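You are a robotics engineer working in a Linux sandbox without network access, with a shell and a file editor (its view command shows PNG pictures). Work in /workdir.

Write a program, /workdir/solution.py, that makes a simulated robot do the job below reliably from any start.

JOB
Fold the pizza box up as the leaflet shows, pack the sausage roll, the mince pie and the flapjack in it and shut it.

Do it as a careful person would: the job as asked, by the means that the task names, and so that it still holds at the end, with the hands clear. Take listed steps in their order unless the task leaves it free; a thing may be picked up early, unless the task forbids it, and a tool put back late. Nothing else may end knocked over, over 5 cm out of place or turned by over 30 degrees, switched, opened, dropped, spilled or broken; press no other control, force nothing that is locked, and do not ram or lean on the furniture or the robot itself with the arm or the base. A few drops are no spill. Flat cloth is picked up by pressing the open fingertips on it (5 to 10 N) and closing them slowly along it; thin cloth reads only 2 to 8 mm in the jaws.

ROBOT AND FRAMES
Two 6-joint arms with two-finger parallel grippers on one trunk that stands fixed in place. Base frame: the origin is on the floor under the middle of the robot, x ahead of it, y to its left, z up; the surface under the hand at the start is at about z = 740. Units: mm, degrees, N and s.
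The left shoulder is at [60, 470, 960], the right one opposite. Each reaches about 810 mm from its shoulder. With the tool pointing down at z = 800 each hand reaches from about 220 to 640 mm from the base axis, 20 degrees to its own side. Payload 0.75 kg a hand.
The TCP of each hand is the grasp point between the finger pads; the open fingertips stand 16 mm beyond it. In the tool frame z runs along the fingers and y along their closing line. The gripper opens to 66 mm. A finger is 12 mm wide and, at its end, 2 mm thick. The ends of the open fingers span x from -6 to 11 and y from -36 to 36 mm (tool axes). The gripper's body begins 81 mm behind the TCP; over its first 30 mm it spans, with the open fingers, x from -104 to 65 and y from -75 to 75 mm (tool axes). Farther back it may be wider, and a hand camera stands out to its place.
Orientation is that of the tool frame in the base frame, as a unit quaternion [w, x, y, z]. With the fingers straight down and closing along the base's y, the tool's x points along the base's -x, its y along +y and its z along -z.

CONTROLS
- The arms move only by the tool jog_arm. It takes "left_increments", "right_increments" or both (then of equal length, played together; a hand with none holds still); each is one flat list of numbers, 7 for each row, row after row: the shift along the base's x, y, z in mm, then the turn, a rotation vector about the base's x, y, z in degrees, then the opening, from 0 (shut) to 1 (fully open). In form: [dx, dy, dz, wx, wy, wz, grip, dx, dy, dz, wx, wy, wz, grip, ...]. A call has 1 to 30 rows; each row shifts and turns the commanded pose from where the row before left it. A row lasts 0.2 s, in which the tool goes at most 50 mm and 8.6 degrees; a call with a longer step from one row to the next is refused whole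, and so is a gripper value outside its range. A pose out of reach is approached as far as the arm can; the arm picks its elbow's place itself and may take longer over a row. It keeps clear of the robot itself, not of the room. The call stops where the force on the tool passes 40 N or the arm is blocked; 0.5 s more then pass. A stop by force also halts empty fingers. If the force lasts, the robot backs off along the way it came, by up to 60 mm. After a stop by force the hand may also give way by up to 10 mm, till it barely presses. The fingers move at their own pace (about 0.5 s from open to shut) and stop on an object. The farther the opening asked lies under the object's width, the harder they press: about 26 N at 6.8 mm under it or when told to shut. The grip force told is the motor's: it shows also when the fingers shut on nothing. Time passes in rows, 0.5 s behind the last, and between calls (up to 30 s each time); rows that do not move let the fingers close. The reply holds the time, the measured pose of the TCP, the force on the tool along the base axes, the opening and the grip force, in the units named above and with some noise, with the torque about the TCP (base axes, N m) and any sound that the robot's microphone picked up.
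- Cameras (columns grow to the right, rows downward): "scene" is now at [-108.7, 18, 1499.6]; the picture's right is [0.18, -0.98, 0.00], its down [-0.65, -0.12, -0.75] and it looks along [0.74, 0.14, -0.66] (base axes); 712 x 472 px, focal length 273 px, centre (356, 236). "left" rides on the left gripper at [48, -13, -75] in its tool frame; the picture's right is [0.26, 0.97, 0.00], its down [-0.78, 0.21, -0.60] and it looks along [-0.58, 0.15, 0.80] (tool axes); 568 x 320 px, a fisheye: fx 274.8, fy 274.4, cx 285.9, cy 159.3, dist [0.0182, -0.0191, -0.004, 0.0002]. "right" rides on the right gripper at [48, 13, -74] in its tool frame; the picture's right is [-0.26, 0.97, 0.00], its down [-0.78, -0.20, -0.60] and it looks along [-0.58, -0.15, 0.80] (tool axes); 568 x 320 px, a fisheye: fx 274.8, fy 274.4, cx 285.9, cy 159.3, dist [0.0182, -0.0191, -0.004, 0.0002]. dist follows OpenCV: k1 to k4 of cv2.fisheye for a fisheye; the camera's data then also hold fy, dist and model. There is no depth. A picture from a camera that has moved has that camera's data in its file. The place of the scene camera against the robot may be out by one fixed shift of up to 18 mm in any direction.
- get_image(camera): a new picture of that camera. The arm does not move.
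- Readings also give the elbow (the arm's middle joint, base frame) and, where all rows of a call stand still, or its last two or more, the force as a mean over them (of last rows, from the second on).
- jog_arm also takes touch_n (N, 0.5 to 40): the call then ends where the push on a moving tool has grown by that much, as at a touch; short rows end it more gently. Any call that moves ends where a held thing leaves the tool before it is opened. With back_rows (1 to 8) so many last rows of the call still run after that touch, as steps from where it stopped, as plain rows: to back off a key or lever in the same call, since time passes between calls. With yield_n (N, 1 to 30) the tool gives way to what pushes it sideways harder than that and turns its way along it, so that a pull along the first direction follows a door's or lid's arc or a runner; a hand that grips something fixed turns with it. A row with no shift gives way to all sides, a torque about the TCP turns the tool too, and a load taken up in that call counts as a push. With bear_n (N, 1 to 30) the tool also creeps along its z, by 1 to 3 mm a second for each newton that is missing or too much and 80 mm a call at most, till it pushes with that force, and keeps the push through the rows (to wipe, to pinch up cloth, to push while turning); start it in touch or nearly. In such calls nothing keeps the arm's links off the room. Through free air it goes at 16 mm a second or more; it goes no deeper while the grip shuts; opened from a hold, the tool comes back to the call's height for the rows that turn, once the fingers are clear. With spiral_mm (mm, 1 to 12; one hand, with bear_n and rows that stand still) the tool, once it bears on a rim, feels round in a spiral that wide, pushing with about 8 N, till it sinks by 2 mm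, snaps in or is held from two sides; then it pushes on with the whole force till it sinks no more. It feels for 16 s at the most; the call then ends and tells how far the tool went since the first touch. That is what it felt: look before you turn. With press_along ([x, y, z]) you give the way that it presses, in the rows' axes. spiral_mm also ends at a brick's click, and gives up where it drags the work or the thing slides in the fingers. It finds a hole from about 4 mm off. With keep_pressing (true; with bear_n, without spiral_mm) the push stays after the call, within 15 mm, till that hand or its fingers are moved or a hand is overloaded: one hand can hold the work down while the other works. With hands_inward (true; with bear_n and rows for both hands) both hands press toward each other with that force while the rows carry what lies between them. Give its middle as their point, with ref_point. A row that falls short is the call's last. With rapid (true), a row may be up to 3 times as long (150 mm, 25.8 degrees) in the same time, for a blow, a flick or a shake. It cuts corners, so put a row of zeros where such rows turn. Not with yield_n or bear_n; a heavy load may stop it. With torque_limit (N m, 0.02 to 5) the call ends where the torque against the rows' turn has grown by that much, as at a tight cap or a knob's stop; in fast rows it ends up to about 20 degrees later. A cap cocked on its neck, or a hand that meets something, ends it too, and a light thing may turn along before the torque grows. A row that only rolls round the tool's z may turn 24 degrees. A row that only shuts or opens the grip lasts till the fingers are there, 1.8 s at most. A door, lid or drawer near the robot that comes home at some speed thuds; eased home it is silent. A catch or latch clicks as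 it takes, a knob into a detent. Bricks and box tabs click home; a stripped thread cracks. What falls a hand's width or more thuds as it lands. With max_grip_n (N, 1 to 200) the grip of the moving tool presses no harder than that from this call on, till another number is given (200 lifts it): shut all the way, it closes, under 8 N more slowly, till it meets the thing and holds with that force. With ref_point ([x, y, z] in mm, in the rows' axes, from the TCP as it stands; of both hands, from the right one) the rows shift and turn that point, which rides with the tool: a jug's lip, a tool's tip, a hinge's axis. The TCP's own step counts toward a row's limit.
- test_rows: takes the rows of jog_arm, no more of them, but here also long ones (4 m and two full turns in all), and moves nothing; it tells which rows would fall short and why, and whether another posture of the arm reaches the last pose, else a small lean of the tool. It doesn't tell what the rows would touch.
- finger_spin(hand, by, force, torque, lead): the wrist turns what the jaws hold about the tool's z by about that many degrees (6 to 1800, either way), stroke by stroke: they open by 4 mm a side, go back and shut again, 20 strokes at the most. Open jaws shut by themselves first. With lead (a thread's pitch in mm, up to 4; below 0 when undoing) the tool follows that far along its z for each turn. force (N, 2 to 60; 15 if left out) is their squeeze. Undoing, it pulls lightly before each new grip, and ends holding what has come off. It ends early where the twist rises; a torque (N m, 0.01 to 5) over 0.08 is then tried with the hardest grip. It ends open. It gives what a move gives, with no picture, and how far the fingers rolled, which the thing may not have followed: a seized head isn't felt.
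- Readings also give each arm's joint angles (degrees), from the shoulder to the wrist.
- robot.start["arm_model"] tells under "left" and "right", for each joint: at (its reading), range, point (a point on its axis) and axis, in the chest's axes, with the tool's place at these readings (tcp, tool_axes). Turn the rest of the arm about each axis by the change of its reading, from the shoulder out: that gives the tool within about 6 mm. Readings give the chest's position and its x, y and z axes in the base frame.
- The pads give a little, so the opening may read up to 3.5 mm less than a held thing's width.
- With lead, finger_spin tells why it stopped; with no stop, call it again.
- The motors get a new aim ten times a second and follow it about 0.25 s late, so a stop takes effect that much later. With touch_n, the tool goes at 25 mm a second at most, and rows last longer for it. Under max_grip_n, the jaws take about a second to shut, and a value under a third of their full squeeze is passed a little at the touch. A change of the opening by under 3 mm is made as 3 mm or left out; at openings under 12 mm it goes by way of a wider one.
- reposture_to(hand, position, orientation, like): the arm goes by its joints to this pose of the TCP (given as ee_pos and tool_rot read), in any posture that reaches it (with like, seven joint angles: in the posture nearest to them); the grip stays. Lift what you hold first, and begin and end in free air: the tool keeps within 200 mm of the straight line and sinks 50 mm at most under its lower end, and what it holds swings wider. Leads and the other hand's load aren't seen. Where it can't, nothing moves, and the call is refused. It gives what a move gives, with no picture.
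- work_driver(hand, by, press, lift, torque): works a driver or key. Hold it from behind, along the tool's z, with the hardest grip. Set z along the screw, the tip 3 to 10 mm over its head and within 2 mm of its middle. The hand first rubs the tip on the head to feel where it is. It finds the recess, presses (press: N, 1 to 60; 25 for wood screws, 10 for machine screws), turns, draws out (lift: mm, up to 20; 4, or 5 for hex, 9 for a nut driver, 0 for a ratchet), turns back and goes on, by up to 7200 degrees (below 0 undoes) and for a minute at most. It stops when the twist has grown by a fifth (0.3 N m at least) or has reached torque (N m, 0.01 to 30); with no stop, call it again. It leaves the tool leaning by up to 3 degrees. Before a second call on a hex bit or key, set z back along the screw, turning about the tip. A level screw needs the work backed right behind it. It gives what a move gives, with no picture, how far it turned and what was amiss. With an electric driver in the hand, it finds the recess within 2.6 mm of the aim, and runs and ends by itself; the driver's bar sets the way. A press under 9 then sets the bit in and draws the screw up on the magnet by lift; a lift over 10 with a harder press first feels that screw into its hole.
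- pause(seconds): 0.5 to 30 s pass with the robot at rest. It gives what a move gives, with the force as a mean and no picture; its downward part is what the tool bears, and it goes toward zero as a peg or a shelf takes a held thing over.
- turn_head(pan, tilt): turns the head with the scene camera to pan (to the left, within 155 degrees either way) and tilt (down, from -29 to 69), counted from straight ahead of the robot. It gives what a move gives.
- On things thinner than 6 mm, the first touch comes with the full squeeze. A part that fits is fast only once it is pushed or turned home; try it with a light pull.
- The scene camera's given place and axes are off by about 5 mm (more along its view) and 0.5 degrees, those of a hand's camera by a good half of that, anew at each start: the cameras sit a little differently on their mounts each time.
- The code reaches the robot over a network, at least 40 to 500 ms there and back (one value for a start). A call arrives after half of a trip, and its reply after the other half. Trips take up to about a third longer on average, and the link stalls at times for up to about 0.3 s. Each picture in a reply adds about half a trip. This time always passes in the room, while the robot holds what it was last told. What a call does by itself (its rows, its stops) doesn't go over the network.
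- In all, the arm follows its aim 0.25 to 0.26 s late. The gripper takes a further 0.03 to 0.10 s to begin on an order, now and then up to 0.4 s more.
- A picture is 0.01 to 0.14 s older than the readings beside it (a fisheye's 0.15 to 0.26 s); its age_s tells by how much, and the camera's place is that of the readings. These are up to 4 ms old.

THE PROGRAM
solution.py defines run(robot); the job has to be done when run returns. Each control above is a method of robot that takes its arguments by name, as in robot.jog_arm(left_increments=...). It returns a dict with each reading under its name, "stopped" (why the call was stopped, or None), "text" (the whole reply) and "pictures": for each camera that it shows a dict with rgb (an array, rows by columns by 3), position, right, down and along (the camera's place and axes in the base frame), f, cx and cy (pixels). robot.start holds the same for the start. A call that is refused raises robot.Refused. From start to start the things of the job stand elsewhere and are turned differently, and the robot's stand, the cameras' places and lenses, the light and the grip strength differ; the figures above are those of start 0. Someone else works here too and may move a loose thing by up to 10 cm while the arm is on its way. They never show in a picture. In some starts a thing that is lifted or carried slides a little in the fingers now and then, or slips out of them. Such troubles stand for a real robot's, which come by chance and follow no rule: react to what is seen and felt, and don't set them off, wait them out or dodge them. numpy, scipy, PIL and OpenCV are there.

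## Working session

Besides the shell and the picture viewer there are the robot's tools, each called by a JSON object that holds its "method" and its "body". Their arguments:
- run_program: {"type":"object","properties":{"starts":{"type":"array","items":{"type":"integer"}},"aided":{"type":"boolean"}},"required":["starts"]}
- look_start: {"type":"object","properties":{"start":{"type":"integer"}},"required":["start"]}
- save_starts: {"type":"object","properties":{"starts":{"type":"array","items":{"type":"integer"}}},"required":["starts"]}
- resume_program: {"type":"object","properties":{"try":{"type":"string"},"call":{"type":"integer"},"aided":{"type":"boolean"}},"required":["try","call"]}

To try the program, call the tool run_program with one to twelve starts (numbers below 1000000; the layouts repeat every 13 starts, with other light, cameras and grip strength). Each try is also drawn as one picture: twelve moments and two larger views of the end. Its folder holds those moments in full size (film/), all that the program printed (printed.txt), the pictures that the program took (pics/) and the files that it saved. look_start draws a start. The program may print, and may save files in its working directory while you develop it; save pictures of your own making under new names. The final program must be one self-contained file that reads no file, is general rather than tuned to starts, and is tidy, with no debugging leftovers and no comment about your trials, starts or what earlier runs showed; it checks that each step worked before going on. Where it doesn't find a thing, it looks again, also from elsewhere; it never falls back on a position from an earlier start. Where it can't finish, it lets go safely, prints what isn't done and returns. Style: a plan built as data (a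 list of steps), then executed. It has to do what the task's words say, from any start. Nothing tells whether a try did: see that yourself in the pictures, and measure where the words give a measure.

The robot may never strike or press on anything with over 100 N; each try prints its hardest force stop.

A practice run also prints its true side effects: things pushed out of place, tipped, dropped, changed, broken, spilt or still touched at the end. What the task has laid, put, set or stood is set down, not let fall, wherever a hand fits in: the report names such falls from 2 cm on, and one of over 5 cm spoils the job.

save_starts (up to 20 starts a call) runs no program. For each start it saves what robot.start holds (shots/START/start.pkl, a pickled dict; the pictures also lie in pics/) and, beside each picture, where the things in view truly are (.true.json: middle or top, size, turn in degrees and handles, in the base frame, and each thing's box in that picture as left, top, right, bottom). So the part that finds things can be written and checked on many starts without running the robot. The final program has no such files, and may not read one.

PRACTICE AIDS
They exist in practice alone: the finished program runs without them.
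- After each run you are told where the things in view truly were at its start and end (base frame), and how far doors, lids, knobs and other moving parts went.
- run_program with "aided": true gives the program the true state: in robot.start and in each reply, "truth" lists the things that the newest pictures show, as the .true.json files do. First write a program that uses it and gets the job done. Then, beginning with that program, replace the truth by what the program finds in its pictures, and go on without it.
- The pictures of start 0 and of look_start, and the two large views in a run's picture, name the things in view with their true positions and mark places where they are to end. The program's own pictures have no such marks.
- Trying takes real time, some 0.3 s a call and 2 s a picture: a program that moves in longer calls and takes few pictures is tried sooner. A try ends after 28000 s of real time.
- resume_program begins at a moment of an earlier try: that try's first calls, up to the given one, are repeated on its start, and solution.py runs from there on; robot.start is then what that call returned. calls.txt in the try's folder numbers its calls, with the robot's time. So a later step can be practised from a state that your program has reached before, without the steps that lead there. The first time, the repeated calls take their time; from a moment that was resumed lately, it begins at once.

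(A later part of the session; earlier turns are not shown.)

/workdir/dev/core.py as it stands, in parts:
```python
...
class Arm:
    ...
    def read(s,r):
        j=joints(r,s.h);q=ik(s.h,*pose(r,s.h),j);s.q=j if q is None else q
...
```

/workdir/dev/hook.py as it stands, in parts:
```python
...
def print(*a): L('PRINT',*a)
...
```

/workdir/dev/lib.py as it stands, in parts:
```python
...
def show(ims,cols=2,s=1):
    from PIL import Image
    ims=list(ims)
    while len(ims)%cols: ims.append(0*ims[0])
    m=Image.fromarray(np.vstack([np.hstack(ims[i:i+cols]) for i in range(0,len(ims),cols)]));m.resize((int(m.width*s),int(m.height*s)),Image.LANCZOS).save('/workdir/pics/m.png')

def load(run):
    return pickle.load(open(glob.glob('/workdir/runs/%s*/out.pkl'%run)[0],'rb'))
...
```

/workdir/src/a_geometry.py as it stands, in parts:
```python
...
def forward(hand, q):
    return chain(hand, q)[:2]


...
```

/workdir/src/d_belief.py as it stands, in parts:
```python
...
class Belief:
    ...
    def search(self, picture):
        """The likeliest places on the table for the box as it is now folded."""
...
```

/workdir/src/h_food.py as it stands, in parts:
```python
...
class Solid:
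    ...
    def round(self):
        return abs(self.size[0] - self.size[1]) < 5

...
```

```bash
cd /workdir; grep -h "left the tool\|thud\|slipped" runs/074*/log.txt | head; for s in 43 47; do echo "#### $s"; awk '/== .*pack the sausage/{n++} n==2' runs/074_start$s/log.txt | grep -E "^==|INSPECT|PRINT" | cut -c1-150 | head -48; done
```

```text
  #173 stopped in row 5 (left hand): the held thing left the tool; the commanded pose is now the measured one
PRINT pack the sausage roll: stopped in row 5 (left hand): the held thing left the tool; the commanded pose is now the measured one
#### 43
== #132 pack the sausage roll t=187.6
#138 INSPECT sausage roll BAD 39%:4 39%:4 30%:-1 38%:3 [230. 198. 743.  88.] from [-0. -2. -2. -2.] err [-179.4  282.4    0.4   -2.1] tilt 0
#141 INSPECT sausage roll BAD 58%:13 58%:13 32%:0 56%:12 [337. 146. 747.   6.] from [-1. -2.  2.  0.] err [-72.6 231.    4.4 -83.6] tilt 0
#144 INSPECT sausage roll BAD 52%:10 52%:10 27%:-3 52%:11 [403. 107. 744.  -0.] from [ 1. -0. -2. -0.] err [ -6.1 192.3   0.7  89.6] tilt 0
#147 INSPECT sausage roll BAD 33%:-0 33%:-0 26%:-4 36%:-1 [341. 410. 742.   8.] from [10.  6. -4.  2.] err [-68.9 494.8  -1.  -82.2] tilt 0
#150 INSPECT sausage roll BAD 29%:-1 29%:-1 22%:-5 28%:-2 [388. 213. 745.  87.] from [ 2. -3. -1. -9.] err [-21.5 297.6   2.1  -3. ] tilt 0
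#156 INSPECT sausage roll BAD 41%:2 41%:2 24%:-2 35%:1 [215. 318. 749.  99.] from [-1.  0.  3. -3.] err [-194.8  402.6    5.6    8.6] tilt 0
#159 INSPECT sausage roll BAD 39%:2 39%:2 12%:-5 41%:2 [248. 376. 746.  98.] from [ 0. -1.  0.  2.] err [-161.2  461.2    2.8    8.3] tilt 0
#162 INSPECT sausage roll BAD 32%:0 32%:0 21%:-3 31%:0 [213. 240. 747.  90.] from [ 1. -1.  2. -0.] err [-196.5  325.1    4.2   -0. ] tilt 0
#168 INSPECT sausage roll BAD 65%:8 65%:8 30%:-0 72%:9 [410. -84. 743.  90.] from [ 1.  0. -0. -0.] err [ 0.8  1.2 -0.  -0.4] tilt 0
#171 INSPECT sausage roll BAD 32%:-0 32%:-0 35%:-0 50%:2 [352. -82. 745. 115.] from [-1. -2.  2.  7.] err [-57.2   2.5   1.8  25.2] tilt 0
#174 INSPECT sausage roll BAD 46%:3 46%:3 83%:10 53%:5 [365. -31. 746.  51.] from [-4. -3.  3. -3.] err [-44.2  54.2   3.1 -38.7] tilt 0
#180 INSPECT sausage roll BAD 39%:1 39%:1 23%:-2 37%:1 [274. 217. 743.  98.] from [ 1. 14. -1.  2.] err [-135.3  301.5   -0.1    8. ] tilt 0
#183 INSPECT sausage roll BAD 32%:-0 32%:-0 22%:-3 33%:1 [234. 220. 746.  99.] from [ 1. -7.  1.  3.] err [-175.3  304.6    2.8    8.5] tilt 0
#186 INSPECT sausage roll BAD 49%:4 49%:4 16%:-5 48%:4 [391. 108. 746.   1.] from [-2. -3.  2.  1.] err [-18.3 192.8   3.  -89.3] tilt 0
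PRINT pack the sausage roll: the sausage roll is not seen
#200 INSPECT sausage roll BAD 36%:3 36%:3 28%:-2 36%:2 [229. 200. 745.  87.] from [-1.  0. -1. -3.] err [-180.4  284.6    2.1   -3. ] tilt 0
#203 INSPECT sausage roll BAD 58%:13 58%:13 34%:-0 60%:12 [337. 146. 747.   6.] from [-5. -1.  2.  0.] err [-72.1 230.8   4.4 -83.6] tilt 0
#206 INSPECT sausage roll BAD 52%:10 52%:10 27%:-2 52%:11 [397. 108. 743.  -0.] from [-5. -0. -3. -0.] err [-12.2 192.2  -0.1  89.6] tilt 0
#209 INSPECT sausage roll BAD 27%:-2 27%:-2 21%:-6 21%:-5 [383. 212. 748.  93.] from [-3. -4.  3. -3.] err [-26.1 296.4   5.3   2.9] tilt 0
#212 INSPECT sausage roll BAD 57%:11 57%:11 39%:3 56%:10 [275.  50. 740.  87.] from [ 4.  2. -5.  3.] err [-134.7  134.5   -2.5   -3. ] tilt 0
#218 INSPECT sausage roll BAD 39%:2 39%:2 9%:-6 39%:2 [248. 376. 745.  98.] from [ 0. -1. -0.  2.] err [-161.   460.9    2.4    8.4] tilt 0
#221 INSPECT sausage roll BAD 39%:2 39%:2 24%:-2 36%:1 [215. 314. 749.  99.] from [-1.  1.  3. -3.] err [-194.1  398.9    5.5    8.8] tilt 0
#224 INSPECT sausage roll BAD 35%:1 35%:1 21%:-3 33%:1 [213. 238. 746.  90.] from [ 1. -3.  1.  0.] err [-196.6  323.     3.4    0. ] tilt 0
#230 INSPECT sausage roll ok 67%:9 67%:9 26%:-2 70%:8 [410. -84. 743.  90.] from [ 1.  0.  0. -0.] err [ 1.   1.1  0.1 -0.3] tilt 0
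#233 INSPECT sausage roll ok 76%:11 [410. -84. 743.  90.] from [-0. -1. -0. -0.] err [ 0.9  0.3 -0.3 -0.4] tilt 0
#241 INSPECT sausage roll ok 65%:8 [412. -82. 743.  90.] from [1. 1. 0. 0.] err [ 3.9 -2.6  0.2 -0.4] tilt 0
== #247 pack the mince pie t=336.0
#253 INSPECT mince pie BAD 25%:-3 38%:-2 25%:-3 25%:-4 [377. 196. 744.  -4.] from [-1. -0. -1. -4.] err [ -2.2 210.8   1.4  42.8] tilt 0
#256 INSPECT mince pie BAD 38%:3 37%:3 38%:3 39%:4 [332. 447. 746.   1.] from [-6. -1.  0.  1.] err [-47.5 462.1   3.   47.8] tilt 0
#259 INSPECT mince pie BAD 30%:-0 25%:-3 30%:-0 22%:-4 [273. 180. 747.   1.] from [-2.  0.  1.  1.] err [-107.   195.     3.6   48.1] tilt 0
PRINT pack the mince pie: it found no way there; nothing moved
#274 INSPECT mince pie BAD 26%:-2 37%:-3 26%:-2 25%:-4 [379. 196. 743.  -3.] from [ 1.  0. -3. -3.] err [ -0.7 211.3  -0.1  44.4] tilt 0
#277 INSPECT mince pie BAD 41%:4 36%:2 41%:4 39%:4 [330. 445. 748.   1.] from [-8. -3.  3.  1.] err [-49.5 459.9   5.3  48.2] tilt 0
#280 INSPECT mince pie BAD 29%:-1 26%:-4 29%:-1 29%:-4 [280. 182. 743.  -0.] from [ 6.  3. -3. -0.] err [-99.6 197.5  -0.2  46.8] tilt 0
PRINT pack the mince pie: it found no way there; nothing moved
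#295 INSPECT mince pie BAD 25%:-3 38%:-3 25%:-3 25%:-3 [377. 195. 745.  -4.] from [-1. -0. -1. -4.] err [ -2.5 210.6   1.6  43.1] tilt 0
#298 INSPECT mince pie BAD 39%:4 41%:4 39%:4 40%:3 [331. 447. 745.  -1.] from [ 5. -0. -0. -1.] err [-48.8 462.3   2.3  46.1] tilt 0
#301 INSPECT mince pie BAD 30%:-0 26%:-3 30%:-0 29%:-4 [274. 180. 746.  -0.] from [-0.  0.  0. -0.] err [-105.8  195.1    2.9   46.9] tilt 0
PRINT pack the mince pie: it found no way there; nothing moved
#316 INSPECT mince pie BAD 26%:-2 37%:-2 26%:-2 26%:-3 [378. 196. 743.  -2.] from [ 0.  0. -2. -2.] err [ -1.2 211.3   0.4  44.9] tilt 0
#319 INSPECT mince pie BAD 39%:4 35%:1 39%:4 40%:4 [340. 450. 743.  -3.] from [ 2.  2. -3. -3.] err [-39.8 465.5   0.   44.4] tilt 0
#322 INSPECT mince pie BAD 31%:-0 23%:-4 31%:-0 21%:-4 [272. 178. 749.   1.] from [-2. -2.  4.  1.] err [-107.2  193.4    6.4   48.2] tilt 0
#325 INSPECT mince pie BAD 37%:3 34%:-1 37%:3 33%:-0 [264.  58. 743.  -0.] from [-7.  3. -2. -0.] err [-116.1   73.9    0.4   46.9] tilt 0
PRINT pack the mince pie: it found no way there; nothing moved
PRINT The left hand did not get clear: a pose is out of reach
== #334 pack the flapjack t=434.8
#340 INSPECT flapjack BAD 61%:12 56%:11 38%:4 61%:12 [354. 146. 740.  -4.] from [  4.  -2.  -5. -10.] err [  7.8 229.8  -2.6  87.4] tilt 0
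#### 47
== #132 pack the sausage roll t=206.6
#138 INSPECT sausage roll BAD 34%:2 34%:2 23%:-4 36%:2 [232. 385. 745.  90.] from [-0. -1. -1.  0.] err [-178.5  469.2    2.    -0.8] tilt 0
#141 INSPECT sausage roll BAD 35%:2 35%:2 30%:-1 33%:1 [232. 479. 746.  91.] from [-0.  0. -0.  1.] err [-178.1  562.8    2.8   -0.2] tilt 0
#144 INSPECT sausage roll BAD 52%:10 52%:10 28%:-2 52%:10 [393. 108. 747.   3.] from [-3.  1.  1. -3.] err [-17.2 191.5   3.5 -88.1] tilt 0
#147 INSPECT sausage roll BAD 50%:3 50%:3 35%:2 49%:7 [437. 556. 737.  -1.] from [13.  9. -9. -1.] err [ 27.2 639.6  -6.4  87.9] tilt 0
#150 INSPECT sausage roll BAD 52%:10 52%:10 30%:-4 52%:10 [338. 108. 744.   0.] from [ 1.  1. -2.  0.] err [-72.7 191.5   0.6  89.5] tilt 0
#156 INSPECT sausage roll BAD 41%:3 41%:3 26%:-2 38%:2 [249. 251. 747. 103.] from [-1.  3.  1.  1.] err [-160.9  335.3    3.5   12. ] tilt 0
#159 INSPECT sausage roll BAD 40%:2 40%:2 9%:-5 37%:-0 [430. 248. 747.  13.] from [ 4. -9.  1.  1.] err [ 20.  331.7   3.6 -78. ] tilt 0
#162 INSPECT sausage roll BAD 31%:-0 31%:-0 9%:-6 28%:-2 [327. 347. 747.  13.] from [ 5. -2.  1.  1.] err [-83.3 430.8   4.1 -78.4] tilt 0
#168 INSPECT sausage roll ok 74%:10 74%:10 31%:-1 72%:9 [410. -83. 742.  90.] from [ 1.  1. -1.  0.] err [-0.2  0.8 -1.  -0.8] tilt 0
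#171 INSPECT sausage roll ok 82%:12 [410. -83. 741.  90.] from [-0.  0. -1.  0.] err [-0.4  1.  -1.9 -0.7] tilt 0
#179 INSPECT sausage roll ok 74%:10 [416. -82. 742.  91.] from [ 4.  1. -1.  1.] err [ 1.3 -1.  -1.5 -0.8] tilt 0
== #185 pack the mince pie t=291.7
#191 INSPECT mince pie BAD 23%:-3 39%:-1 23%:-3 24%:-4 [450. 254. 745.   0.] from [ 2. -0. -1.  0.] err [ 72.9 270.5   1.6 -46. ] tilt 0
#194 INSPECT mince pie BAD 29%:-1 27%:-3 29%:-1 25%:-3 [252. 208. 749.   1.] from [ 0. -3.  3.  1.] err [-125.1  224.4    6.1  -44.8] tilt 0
#197 INSPECT mince pie BAD 32%:1 44%:3 32%:1 48%:7 [446. 548. 745.   1.] from [-2.  1. -1.  1.] err [ 68.7 564.4   2.  -45.4] tilt 0
PRINT pack the mince pie: it found no way there; nothing moved
#212 INSPECT mince pie BAD 23%:-3 39%:-1 23%:-3 24%:-5 [451. 255. 745.  -3.] from [ 3. -0. -1. -3.] err [ 73.2 270.7   1.7 -48.9] tilt 0
PRINT pack the mince pie: it found no way there; nothing moved
PRINT The left hand did not get clear: a pose is out of reach
#227 INSPECT mince pie BAD 24%:-3 39%:-2 24%:-3 25%:-4 [451. 255. 744.  -3.] from [ 3. -0. -2. -3.] err [ 73.5 270.9   1.1 -49.1] tilt 0
PRINT pack the mince pie: it found no way there; nothing moved
PRINT The left hand did not get clear: a pose is out of reach
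#242 INSPECT mince pie BAD 23%:-3 39%:-1 23%:-3 24%:-5 [449. 253. 746.  -0.] from [ 0. -1. -0. -0.] err [ 70.9 269.5   2.8 -46.2] tilt 0
PRINT pack the mince pie: it found no way there; nothing moved
PRINT The left hand did not get clear: a pose is out of reach
== #251 pack the flapjack t=380.0
#257 INSPECT flapjack BAD 49%:7 45%:2 37%:3 49%:7 [447. 555. 740.  -1.] from [ 3.  8. -6. -1.] err [ 99.1 637.8  -2.9  87.8] tilt 0
#260 INSPECT flapjack BAD 36%:3 36%:3 22%:-5 36%:3 [233. 382. 744.  93.] from [ 1.  3. -2.  3.] err [-115.   464.8    1.4    2.2] tilt 0
#263 INSPECT flapjack BAD 33%:2 35%:1 31%:0 33%:2 [232. 484. 747.  92.] from [ 0. -3.  1.  2.] err [-115.5  567.4    3.6    1.2] tilt 0
#266 INSPECT flapjack BAD 34%:2 34%:2 26%:-3 34%:2 [256. 222. 745. 102.] from [ 4. -1. -1. -0.] err [-92.  304.9   2.2  11. ] tilt 0
#269 INSPECT flapjack BAD 52%:11 52%:10 31%:-3 52%:11 [333. 107. 747.  -2.] from [-3.  0.  1. -2.] err [-14.4 190.    4.2  87.3] tilt 0
#275 INSPECT flapjack BAD 30%:-2 30%:-0 8%:-7 30%:-2 [303. 342. 744.  12.] from [-15.  -7.  -1.   0.] err [-45.  425.2   1.5 -78.6] tilt 0
#278 INSPECT flapjack BAD 37%:2 39%:2 28%:-1 37%:2 [250. 242. 746. 103.] from [ 0. -2.  1.  1.] err [-97.4 325.5   3.4  12.3] tilt 0
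#281 INSPECT flapjack BAD 30%:-2 31%:0 9%:-6 30%:-2 [257. 332. 745.  12.] from [-13.  -5.  -1.   0.] err [-90.7 414.9   1.7 -78.6] tilt 0
#287 INSPECT flapjack ok 79%:10 78%:10 39%:0 79%:10 [415. -77. 743.  91.] from [-12.   3.  -0.  -5.] err [67.4  6.3 -0.4 -0.1] tilt 0
#290 INSPECT flapjack ok 71%:9 [415. -78. 740.  91.] from [-1. -1. -3.  0.] err [66.9  5.4 -3.2  0. ] tilt 0
#298 INSPECT flapjack BAD 62%:7 [350. -85. 745.  91.] from [ 1. -0.  2. -0.] err [ 4.6 -0.9  2.2 -0.3] tilt 0
#310 INSPECT flapjack BAD 49%:7 42%:5 37%:2 49%:7 [434. 555. 740.  -1.] from [ 6.  8. -6. -1.] err [ 87.2 641.3  -2.9  87.7] tilt 0
#313 INSPECT flapjack BAD 36%:3 35%:2 27%:-3 36%:3 [233. 381. 744.  93.] from [ 1.  3. -2.  3.] err [-114.   468.     1.4    1.5] tilt 0
#316 INSPECT flapjack BAD 32%:1 33%:1 30%:-1 32%:1 [233. 485. 746.  91.] from [1. 2. 0. 1.] err [-113.9  571.5    2.9    0.2] tilt 0
#319 INSPECT flapjack BAD 34%:2 34%:2 26%:-3 34%:2 [256. 222. 745. 102.] from [ 4. -1. -1. -0.] err [-90.9 308.3   2.2  10.7] tilt 0
#322 INSPECT flapjack BAD 53%:11 52%:10 31%:-2 53%:11 [334. 105. 747.  -1.] from [-2.  2.  1. -1.] err [-12.6 191.2   4.2  87.6] tilt 0
#328 INSPECT flapjack BAD 37%:2 39%:2 24%:-3 37%:2 [251. 241. 746. 103.] from [0. 1. 0. 1.] err [-96.2 328.    3.   12. ] tilt 0
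#331 INSPECT flapjack BAD 29%:-2 31%:-0 9%:-6 29%:-2 [272. 335. 745.  12.] from [-14.  -6.  -1.   0.] err [-75.  421.7   1.6 -78.6] tilt 0
#334 INSPECT flapjack BAD 29%:-2 31%:-0 9%:-6 29%:-2 [325. 347. 745.  13.] from [-14.  -6.  -1.   1.] err [-22.1 433.5   1.7 -78.4] tilt 0
#340 INSPECT flapjack BAD 57%:4 71%:7 46%:2 57%:4 [352. -94. 744.  92.] from [-16.   1.   1.   2.] err [ 5.  -7.2  0.7  0.5] tilt 0
#343 INSPECT flapjack BAD 40%:2 33%:1 25%:-2 40%:2 [404. -14. 742.  27.] from [ 9. -4. -1. -3.] err [ 57.6  72.1  -1.3 -64. ] tilt 0
```

```bash
cd /workdir; f=$(grep -l "left the tool" runs/074*/log.txt); echo $f; sed -n '/^#16[0-9] /,/^#2[1-9][0-9] /p' $f | cut -c1-150 | head -40; grep -n "no way\|reach" runs/074_start4[37]/log.txt | cut -c1-260 | head -12
```

```text
runs/074_start46/log.txt
#162 INSPECT sausage roll BAD 33%:0 33%:0 14%:-4 33%:0 [360. 405. 747.  69.] from [ 3. -3.  1. -3.] err [-58.  489.8   3.7 -25.4] tilt 0
#168 INSPECT sausage roll ok 82%:12 82%:12 34%:0 72%:10 [418. -87. 740.  93.] from [-1.  2. -3. -3.] err [ 0.1 -2.2 -2.5 -0.9] tilt 0
#169 pack<counted l (31,-13,50) e(-0,-0,2) F(-10,15,1) w65.5  
#171 INSPECT sausage roll ok 82%:12 [418. -86. 740.  93.] from [-0.  1. -1. -0.] err [ 0.1 -1.5 -3.1 -0.9] tilt 0
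#172 pack<counted l (34,-35,20) e(2,-6,14) F(5,-8,-1) w57.5  
  #173 stopped in row 5 (left hand): the held thing left the tool; the commanded pose is now the measured one
#173 pack<counted l (35,-37,25) e(0,0,0) F(7,-10,1) w11.7  
PRINT pack the sausage roll: stopped in row 5 (left hand): the held thing left the tool; the commanded pose is now the measured one
#174 let_go l (33,-33,120) e(-2,4,-10) F(-0,-1,-9) w32.0  
#175 let_go r (3,-158,178) e(0,1,-2) F(1,1,-5) w66.0  
#182 LOOK look<look ok 83%/83%/928 [385. -59.   2.] d [-0.5 -5.7 -0.8] 
#188 INSPECT sausage roll BAD 43%:6 43%:6 28%:-2 42%:5 [404. 408. 743.  68.] from [ 0. -3. -3. -4.] err [-18.5 493.5   0.2 -25.6] tilt 0
#191 INSPECT sausage roll BAD 44%:5 44%:5 29%:-3 41%:2 [518. 366. 742.  69.] from [ 6. -1. -4.  3.] err [ 95.1 451.4  -1.5 -24.6] tilt 0
#194 INSPECT sausage roll BAD 55%:12 55%:12 28%:-2 56%:12 [398. 103. 744.   2.] from [-2.  1. -2. -4.] err [-24.5 188.8   0.8  88.5] tilt 0
#197 INSPECT sausage roll BAD 38%:4 38%:4 22%:-4 45%:4 [347. 256. 745.  70.] from [-1. -2. -0.  4.] err [-75.5 341.9   2.4 -24.4] tilt 0
#200 INSPECT sausage roll BAD 41%:5 41%:5 26%:-3 42%:4 [422. 204. 746. 159.] from [ 3.  2. -0. -3.] err [ -0.1 289.9   2.7  65.1] tilt 0
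#206 INSPECT sausage roll BAD 41%:1 41%:1 24%:-3 36%:1 [403. 403. 747.  68.] from [ -3. -13.   1.  -4.] err [-19.4 488.9   4.  -25.7] tilt 0
#209 INSPECT sausage roll BAD 40%:2 40%:2 24%:-3 37%:1 [353. 275. 745.  69.] from [ 8.  6. -1.  3.] err [-69.1 360.4   2.1 -24.5] tilt 0
#212 INSPECT sausage roll BAD 36%:1 36%:1 14%:-4 31%:-0 [344. 366. 748.  69.] from [ 2. -2.  2. -3.] err [-78.7 452.1   4.9 -25.1] tilt 0
runs/074_start43/log.txt:91:#260 REFUSED reposture_to it found no way there; nothing moved
runs/074_start43/log.txt:92:PRINT pack the mince pie: it found no way there; nothing moved
runs/074_start43/log.txt:99:#281 REFUSED reposture_to it found no way there; nothing moved
runs/074_start43/log.txt:100:PRINT pack the mince pie: it found no way there; nothing moved
runs/074_start43/log.txt:107:#302 REFUSED reposture_to it found no way there; nothing moved
runs/074_start43/log.txt:108:PRINT pack the mince pie: it found no way there; nothing moved
runs/074_start43/log.txt:116:#326 REFUSED reposture_to it found no way there; nothing moved
runs/074_start43/log.txt:117:PRINT pack the mince pie: it found no way there; nothing moved
runs/074_start43/log.txt:118:  #327 left hand out of reach, approached as far as the arm can: row 8 (row 8: joint 2 at its end (1 is at the shoulder); short by 26.0 mm and 5.0 degrees)
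runs/074_start43/log.txt:120:PRINT The left hand did not get clear: a pose is out of reach
runs/074_start47/log.txt:73:#198 REFUSED reposture_to it found no way there; nothing moved
runs/074_start47/log.txt:74:PRINT pack the mince pie: it found no way there; nothing moved
```

```bash
cd /workdir; python - <<'E'
exec(open('dev/lib.py').read())
o=load('074_start46')
for m in o['moves']:
    if 163<=m['n']<=175 or 72<=m['n']<=82:
        h='left';print(m['n'],m['c'][:4],m[h]['q'].round(),(m[h]['q']-m[h]['qa']).round(1),m[h]['F'],'| R',forward('right',m['right']['q'])[0].round(),m['right']['F'])
ims=[cv2.imdecode(r['png'],1)[::-1,::-1] for r in o['pics'] if r['n'] in (168,171)]
show(ims)
E
grep -n -B3 -A12 "^#7[0-9] " runs/074_start46/log.txt | cut -c1-130 | sed -n 1,16p
```

```text
72 jog_ [ 37.  25. 122. -28.  17.  40.] [-0.2  0.1 -0.2  0.4  0.2 -0.7] [0.8, -1.8, 3.2] | R [ 380. -208.  918.] [-1.6, -2.2, -0.5]
73 jog_ [ 37.  25. 122. -29.  17.  40.] [-0.3  0.2 -0.1  0.1 -0.4 -0.3] [0.9, -1.1, 3.1] | R [ 380. -207.  918.] [-1.7, -0.5, 1.1]
74 jog_ [ 54.  66.  29.   9.  69. -40.] [ 0.3  0.6 -1.5 -0.3  0.6  0.3] [-1.5, 1.8, 2.3] | R [ 380. -207.  918.] [-1.3, 0.1, -0.1]
75 jog_ [ 54.  65.  42.  10.  54. -43.] [ 0.1 -0.1  0.3  0.  -0.3 -0.1] [1.2, -2.6, 3.2] | R [ 380. -207.  917.] [-0.4, -0.5, 0.2]
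76 jog_ [ 54.  65.  29.   9.  70. -40.] [-0.1  0.5 -1.3 -0.   0.7 -0.1] [1.1, -2.8, -4.7] | R [ 380. -207.  917.] [-0.6, -1.0, 0.0]
77 jog_ [ 50.  48.  56.  11.  62. -46.] [-0.   0.1 -0.7 -0.3  0.4  0.4] [11.3, -14.2, -2.7] | R [ 380. -207.  917.] [-2.1, -0.5, 0.1]
78 paus [ 50.  48.  56.  11.  62. -46.] [-0.  -0.  -0.5 -0.2  0.5  0.4] [10.7, -13.1, -2.7] | R [ 380. -207.  917.] [-0.7, -1.0, 0.6]
80 repo [ 43.  20.  92.   5.  63. -51.] [-0.3 -0.1 -0.1  0.2 -0.1 -0.5] [7.2, -6.8, -2.6] | R [ 380. -207.  917.] [-1.1, -1.0, 0.6]
81 repo [ 44.  20.  92.   5.  63. -51.] [-0.2 -0.  -0.2 -0.   0.1 -0.4] [7.4, -5.9, -2.1] | R [ 392. -214.  917.] [-6.8, -3.8, -0.4]
82 paus [ 43.  20.  92.   5.  63. -51.] [-0.3 -0.1 -0.1  0.1  0.1 -0.6] [6.7, -5.8, -2.1] | R [ 393. -213.  917.] [-5.9, -3.3, -1.2]
163 repo [ 68.  29.  77. -10.  68.  37.] [ 0.3 -0.1 -0.1  0.1  0.  -0. ] [-2.8, 10.3, -0.7] | R [ 394. -212.  916.] [-0.2, 0.6, 0.2]
164 paus [ 68.  29.  77. -10.  68.  37.] [ 0.3  0.  -0.2  0.1  0.1  0.1] [-3.4, 9.2, -1.6] | R [ 394. -212.  916.] [0.2, 0.6, -0.2]
166 repo [ 51.  47.  58.   9.  60. -41.] [-0.1 -0.  -0.1 -0.2 -0.  -0.1] [-7.7, 9.2, -0.3] | R [ 394. -212.  916.] [0.0, -0.3, -0.9]
167 paus [ 51.  47.  58.   9.  60. -41.] [-0.1  0.1 -0.4 -0.2  0.1 -0.2] [-2.3, 5.2, 1.8] | R [ 394. -212.  916.] [0.5, -0.5, -0.6]
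169 jog_ [ 53.  61.  41.   9.  63. -42.] [ 0.  -0.2 -0.  -0.1  0.1 -0.1] [-11.0, 14.6, 1.4] | R [ 394. -212.  916.] [-0.4, 0.2, -0.6]
170 paus [ 53.  61.  41.   9.  63. -42.] [ 0.1 -0.1 -0.1 -0.1  0.2 -0. ] [-9.1, 13.5, 0.8] | R [ 394. -212.  916.] [-0.4, 0.4, 0.0]
172 jog_ [ 54.  65.  40.  10.  55. -42.] [ 0.1 -0.3 -1.8  0.   1.1  0. ] [5.7, -8.1, -0.8] | R [ 394. -212.  916.] [0.0, -0.2, 0.0]
173 jog_ [ 54.  65.  40.  10.  54. -42.] [ 0.1 -0.8 -1.6  0.2  0.6 -0.1] [7.4, -10.1, 0.9] | R [ 394. -212.  916.] [0.3, 0.4, 0.1]
174 jog_ [ 54.  58.  34.   8.  68. -39.] [ 0.  -0.1  1.9 -0.2 -0.7 -0.4] [-0.1, -1.3, -8.7] | R [ 394. -212.  916.] [0.5, 0.2, 1.0]
175 jog_ [ 54.  58.  34.   8.  68. -39.] [-0.2 -0.5  1.5 -0.2 -0.4 -0.5] [2.5, -3.2, -4.0] | R [ 394. -211.  934.] [1.2, 1.1, -5.1]
13-== #62 pack the sausage roll t=104.5
14-#68 INSPECT sausage roll ok 85%:25 85%:25 39%:4 77%:22 [404. 239. 749. 163.] from [-8.  1.  3.  1.] err [ 3.3  0.4  0.8 -1.2] t
15-#69 pack<counted l (17,303,58) e(3,1,1) F(-5,4,2) w66.0  
16:#71 INSPECT sausage roll ok 84%:12 [404. 239. 749. 163.] from [-0.  0. -0.  0.] err [ 3.1  0.8  0.7 -1. ] tilt 0
17:#72 pack<counted l (31,297,15) e(2,-0,1) F(1,-2,3) w58.0  
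18:#73 pack<counted l (31,297,14) e(2,0,-1) F(1,-1,3) w34.6  
19:#74 carry<pack l (31,-32,65) e(-1,-3,1) F(-1,2,2) w34.6  
20:#75 carry<pack l (31,-29,7) e(-1,-0,-1) F(1,-3,3) w34.6  
21:#76 carry<pack l (34,-29,70) e(2,-0,2) F(1,-3,-5) w44.5  
22:#77 pack<counted l (33,28,106) e(1,-1,3) F(11,-15,-3) w65.5  
23:#79 INSPECT sausage roll ok 84%:13 [418. -86. 741.  93.] from [-0.  0. -2.  1.] err [-0.3 -1.3 -2.4 -1. ] tilt 0
24-#85 LOOK look<look ok 84%/84%/915 [385. -59.   2.] d [-0.7 -5.7 -0.8] 
25-== #85 pack the mince pie t=150.9
26-#91 INSPECT mince pie ok 84%:25 47%:8 84%:25 47%:8 [434. 319. 749.  -1.] from [-6. -4.  4. -1.] err [ 3.8  0.4  1.5 18.7] tilt 
27-#92 pack<counted l (49,383,58) e(1,1,0) F(-5,3,2) w65.5  
28-#94 INSPECT mince pie ok 84%:13 [434. 319. 750.  -0.] from [-0.  0.  0.  1.] err [ 3.4  0.8  1.7 19.7] tilt 0
```

View /workdir/pics/m.png

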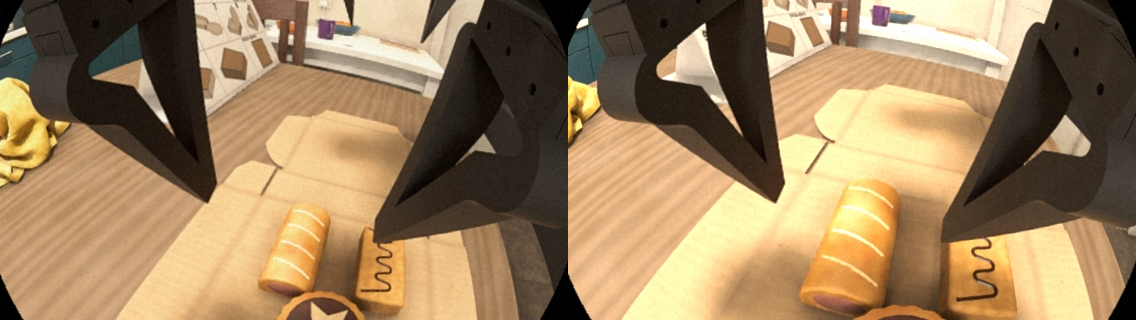

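```bash
cd /workdir; python - <<'E'
import glob,re,collections
import numpy as np
A=collections.defaultdict(list)
for f in sorted(glob.glob('runs/06[5-9]*/log.txt')+glob.glob('runs/074*/log.txt')):
    L=open(f).read().split('\n');prev=''
    for i,l in enumerate(L):
        m=re.match(r'#\d+ INSPECT (\w+ ?\w*) (ok|BAD) (.*?) \[',l)
        if m:
            sh=[int(x) for x in re.findall(r'(\d+)%',m[3])];sc=[int(x) for x in re.findall(r':(-?\d+)',m[3])]
            e=re.search(r'err \[(.*?)\]',l);err=np.array(e[1].split(),float) if e else None
            near=err is not None and np.hypot(*err[:2])<9
            kind='find' if len(sh)>1 else 'placed' if 'carry<pack' in L[i-2] else 'close'
            run='flat' if '074' in f else 'box'
            A[(kind,m[1],run,'true' if near else 'false')].append(sh[0])
for k in sorted(A):
    v=sorted(A[k]);print(k,len(v),v if len(v)<26 else (v[:8],v[-8:]))
E
```

```text
('close', 'flapjack', 'box', 'true') 9 [79, 81, 83, 83, 84, 84, 84, 85, 86]
('close', 'flapjack', 'flat', 'false') 1 [71]
('close', 'flapjack', 'flat', 'true') 19 [73, 75, 77, 79, 80, 80, 81, 82, 84, 84, 84, 85, 85, 85, 85, 85, 85, 85, 86]
('close', 'mince pie', 'box', 'true') 9 [81, 81, 82, 82, 83, 83, 83, 83, 86]
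('close', 'mince pie', 'flat', 'true') 17 [71, 77, 79, 80, 81, 81, 82, 82, 82, 82, 83, 83, 84, 84, 84, 84, 85]
('close', 'sausage roll', 'box', 'true') 9 [83, 83, 84, 84, 84, 84, 84, 85, 85]
('close', 'sausage roll', 'flat', 'true') 20 [76, 77, 78, 79, 80, 82, 82, 82, 83, 83, 83, 84, 84, 84, 84, 85, 85, 85, 85, 86]
('find', 'flapjack', 'box', 'true') 9 [78, 80, 83, 84, 85, 85, 85, 86, 86]
('find', 'flapjack', 'flat', 'false') 124 ([23, 23, 26, 26, 26, 28, 28, 28], [57, 57, 61, 62, 65, 72, 75, 79])
('find', 'flapjack', 'flat', 'true') 21 [57, 60, 68, 72, 73, 79, 80, 81, 82, 82, 83, 84, 84, 84, 85, 85, 85, 86, 86, 86, 86]
('find', 'mince pie', 'box', 'true') 9 [83, 84, 84, 85, 85, 85, 85, 85, 85]
('find', 'mince pie', 'flat', 'false') 85 ([17, 18, 19, 19, 20, 21, 21, 21], [39, 39, 40, 41, 41, 43, 44, 48])
('find', 'mince pie', 'flat', 'true') 17 [77, 77, 81, 82, 82, 83, 83, 84, 84, 84, 84, 84, 84, 84, 85, 85, 85]
('find', 'sausage roll', 'box', 'true') 9 [81, 82, 84, 85, 85, 86, 86, 86, 86]
('find', 'sausage roll', 'flat', 'false') 129 ([25, 25, 25, 27, 28, 29, 29, 29], [56, 57, 58, 58, 61, 61, 63, 68])
('find', 'sausage roll', 'flat', 'true') 23 [65, 65, 66, 67, 68, 74, 74, 77, 78, 79, 80, 81, 82, 84, 85, 85, 85, 85, 85, 85, 86, 86, 87]
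('placed', 'flapjack', 'box', 'true') 9 [79, 82, 82, 83, 84, 84, 84, 85, 86]
('placed', 'flapjack', 'flat', 'true') 20 [62, 72, 75, 77, 77, 77, 77, 78, 79, 80, 80, 80, 81, 81, 82, 82, 82, 83, 84, 84]
('placed', 'mince pie', 'box', 'true') 9 [70, 71, 71, 71, 74, 74, 75, 76, 80]
('placed', 'mince pie', 'flat', 'true') 17 [76, 81, 81, 82, 82, 82, 83, 83, 83, 83, 84, 84, 84, 84, 85, 85, 85]
('placed', 'sausage roll', 'box', 'true') 9 [81, 85, 85, 85, 86, 86, 86, 86, 86]
('placed', 'sausage roll', 'flat', 'true') 19 [65, 65, 69, 70, 71, 71, 74, 74, 76, 76, 76, 77, 79, 80, 81, 81, 82, 83, 84]
```

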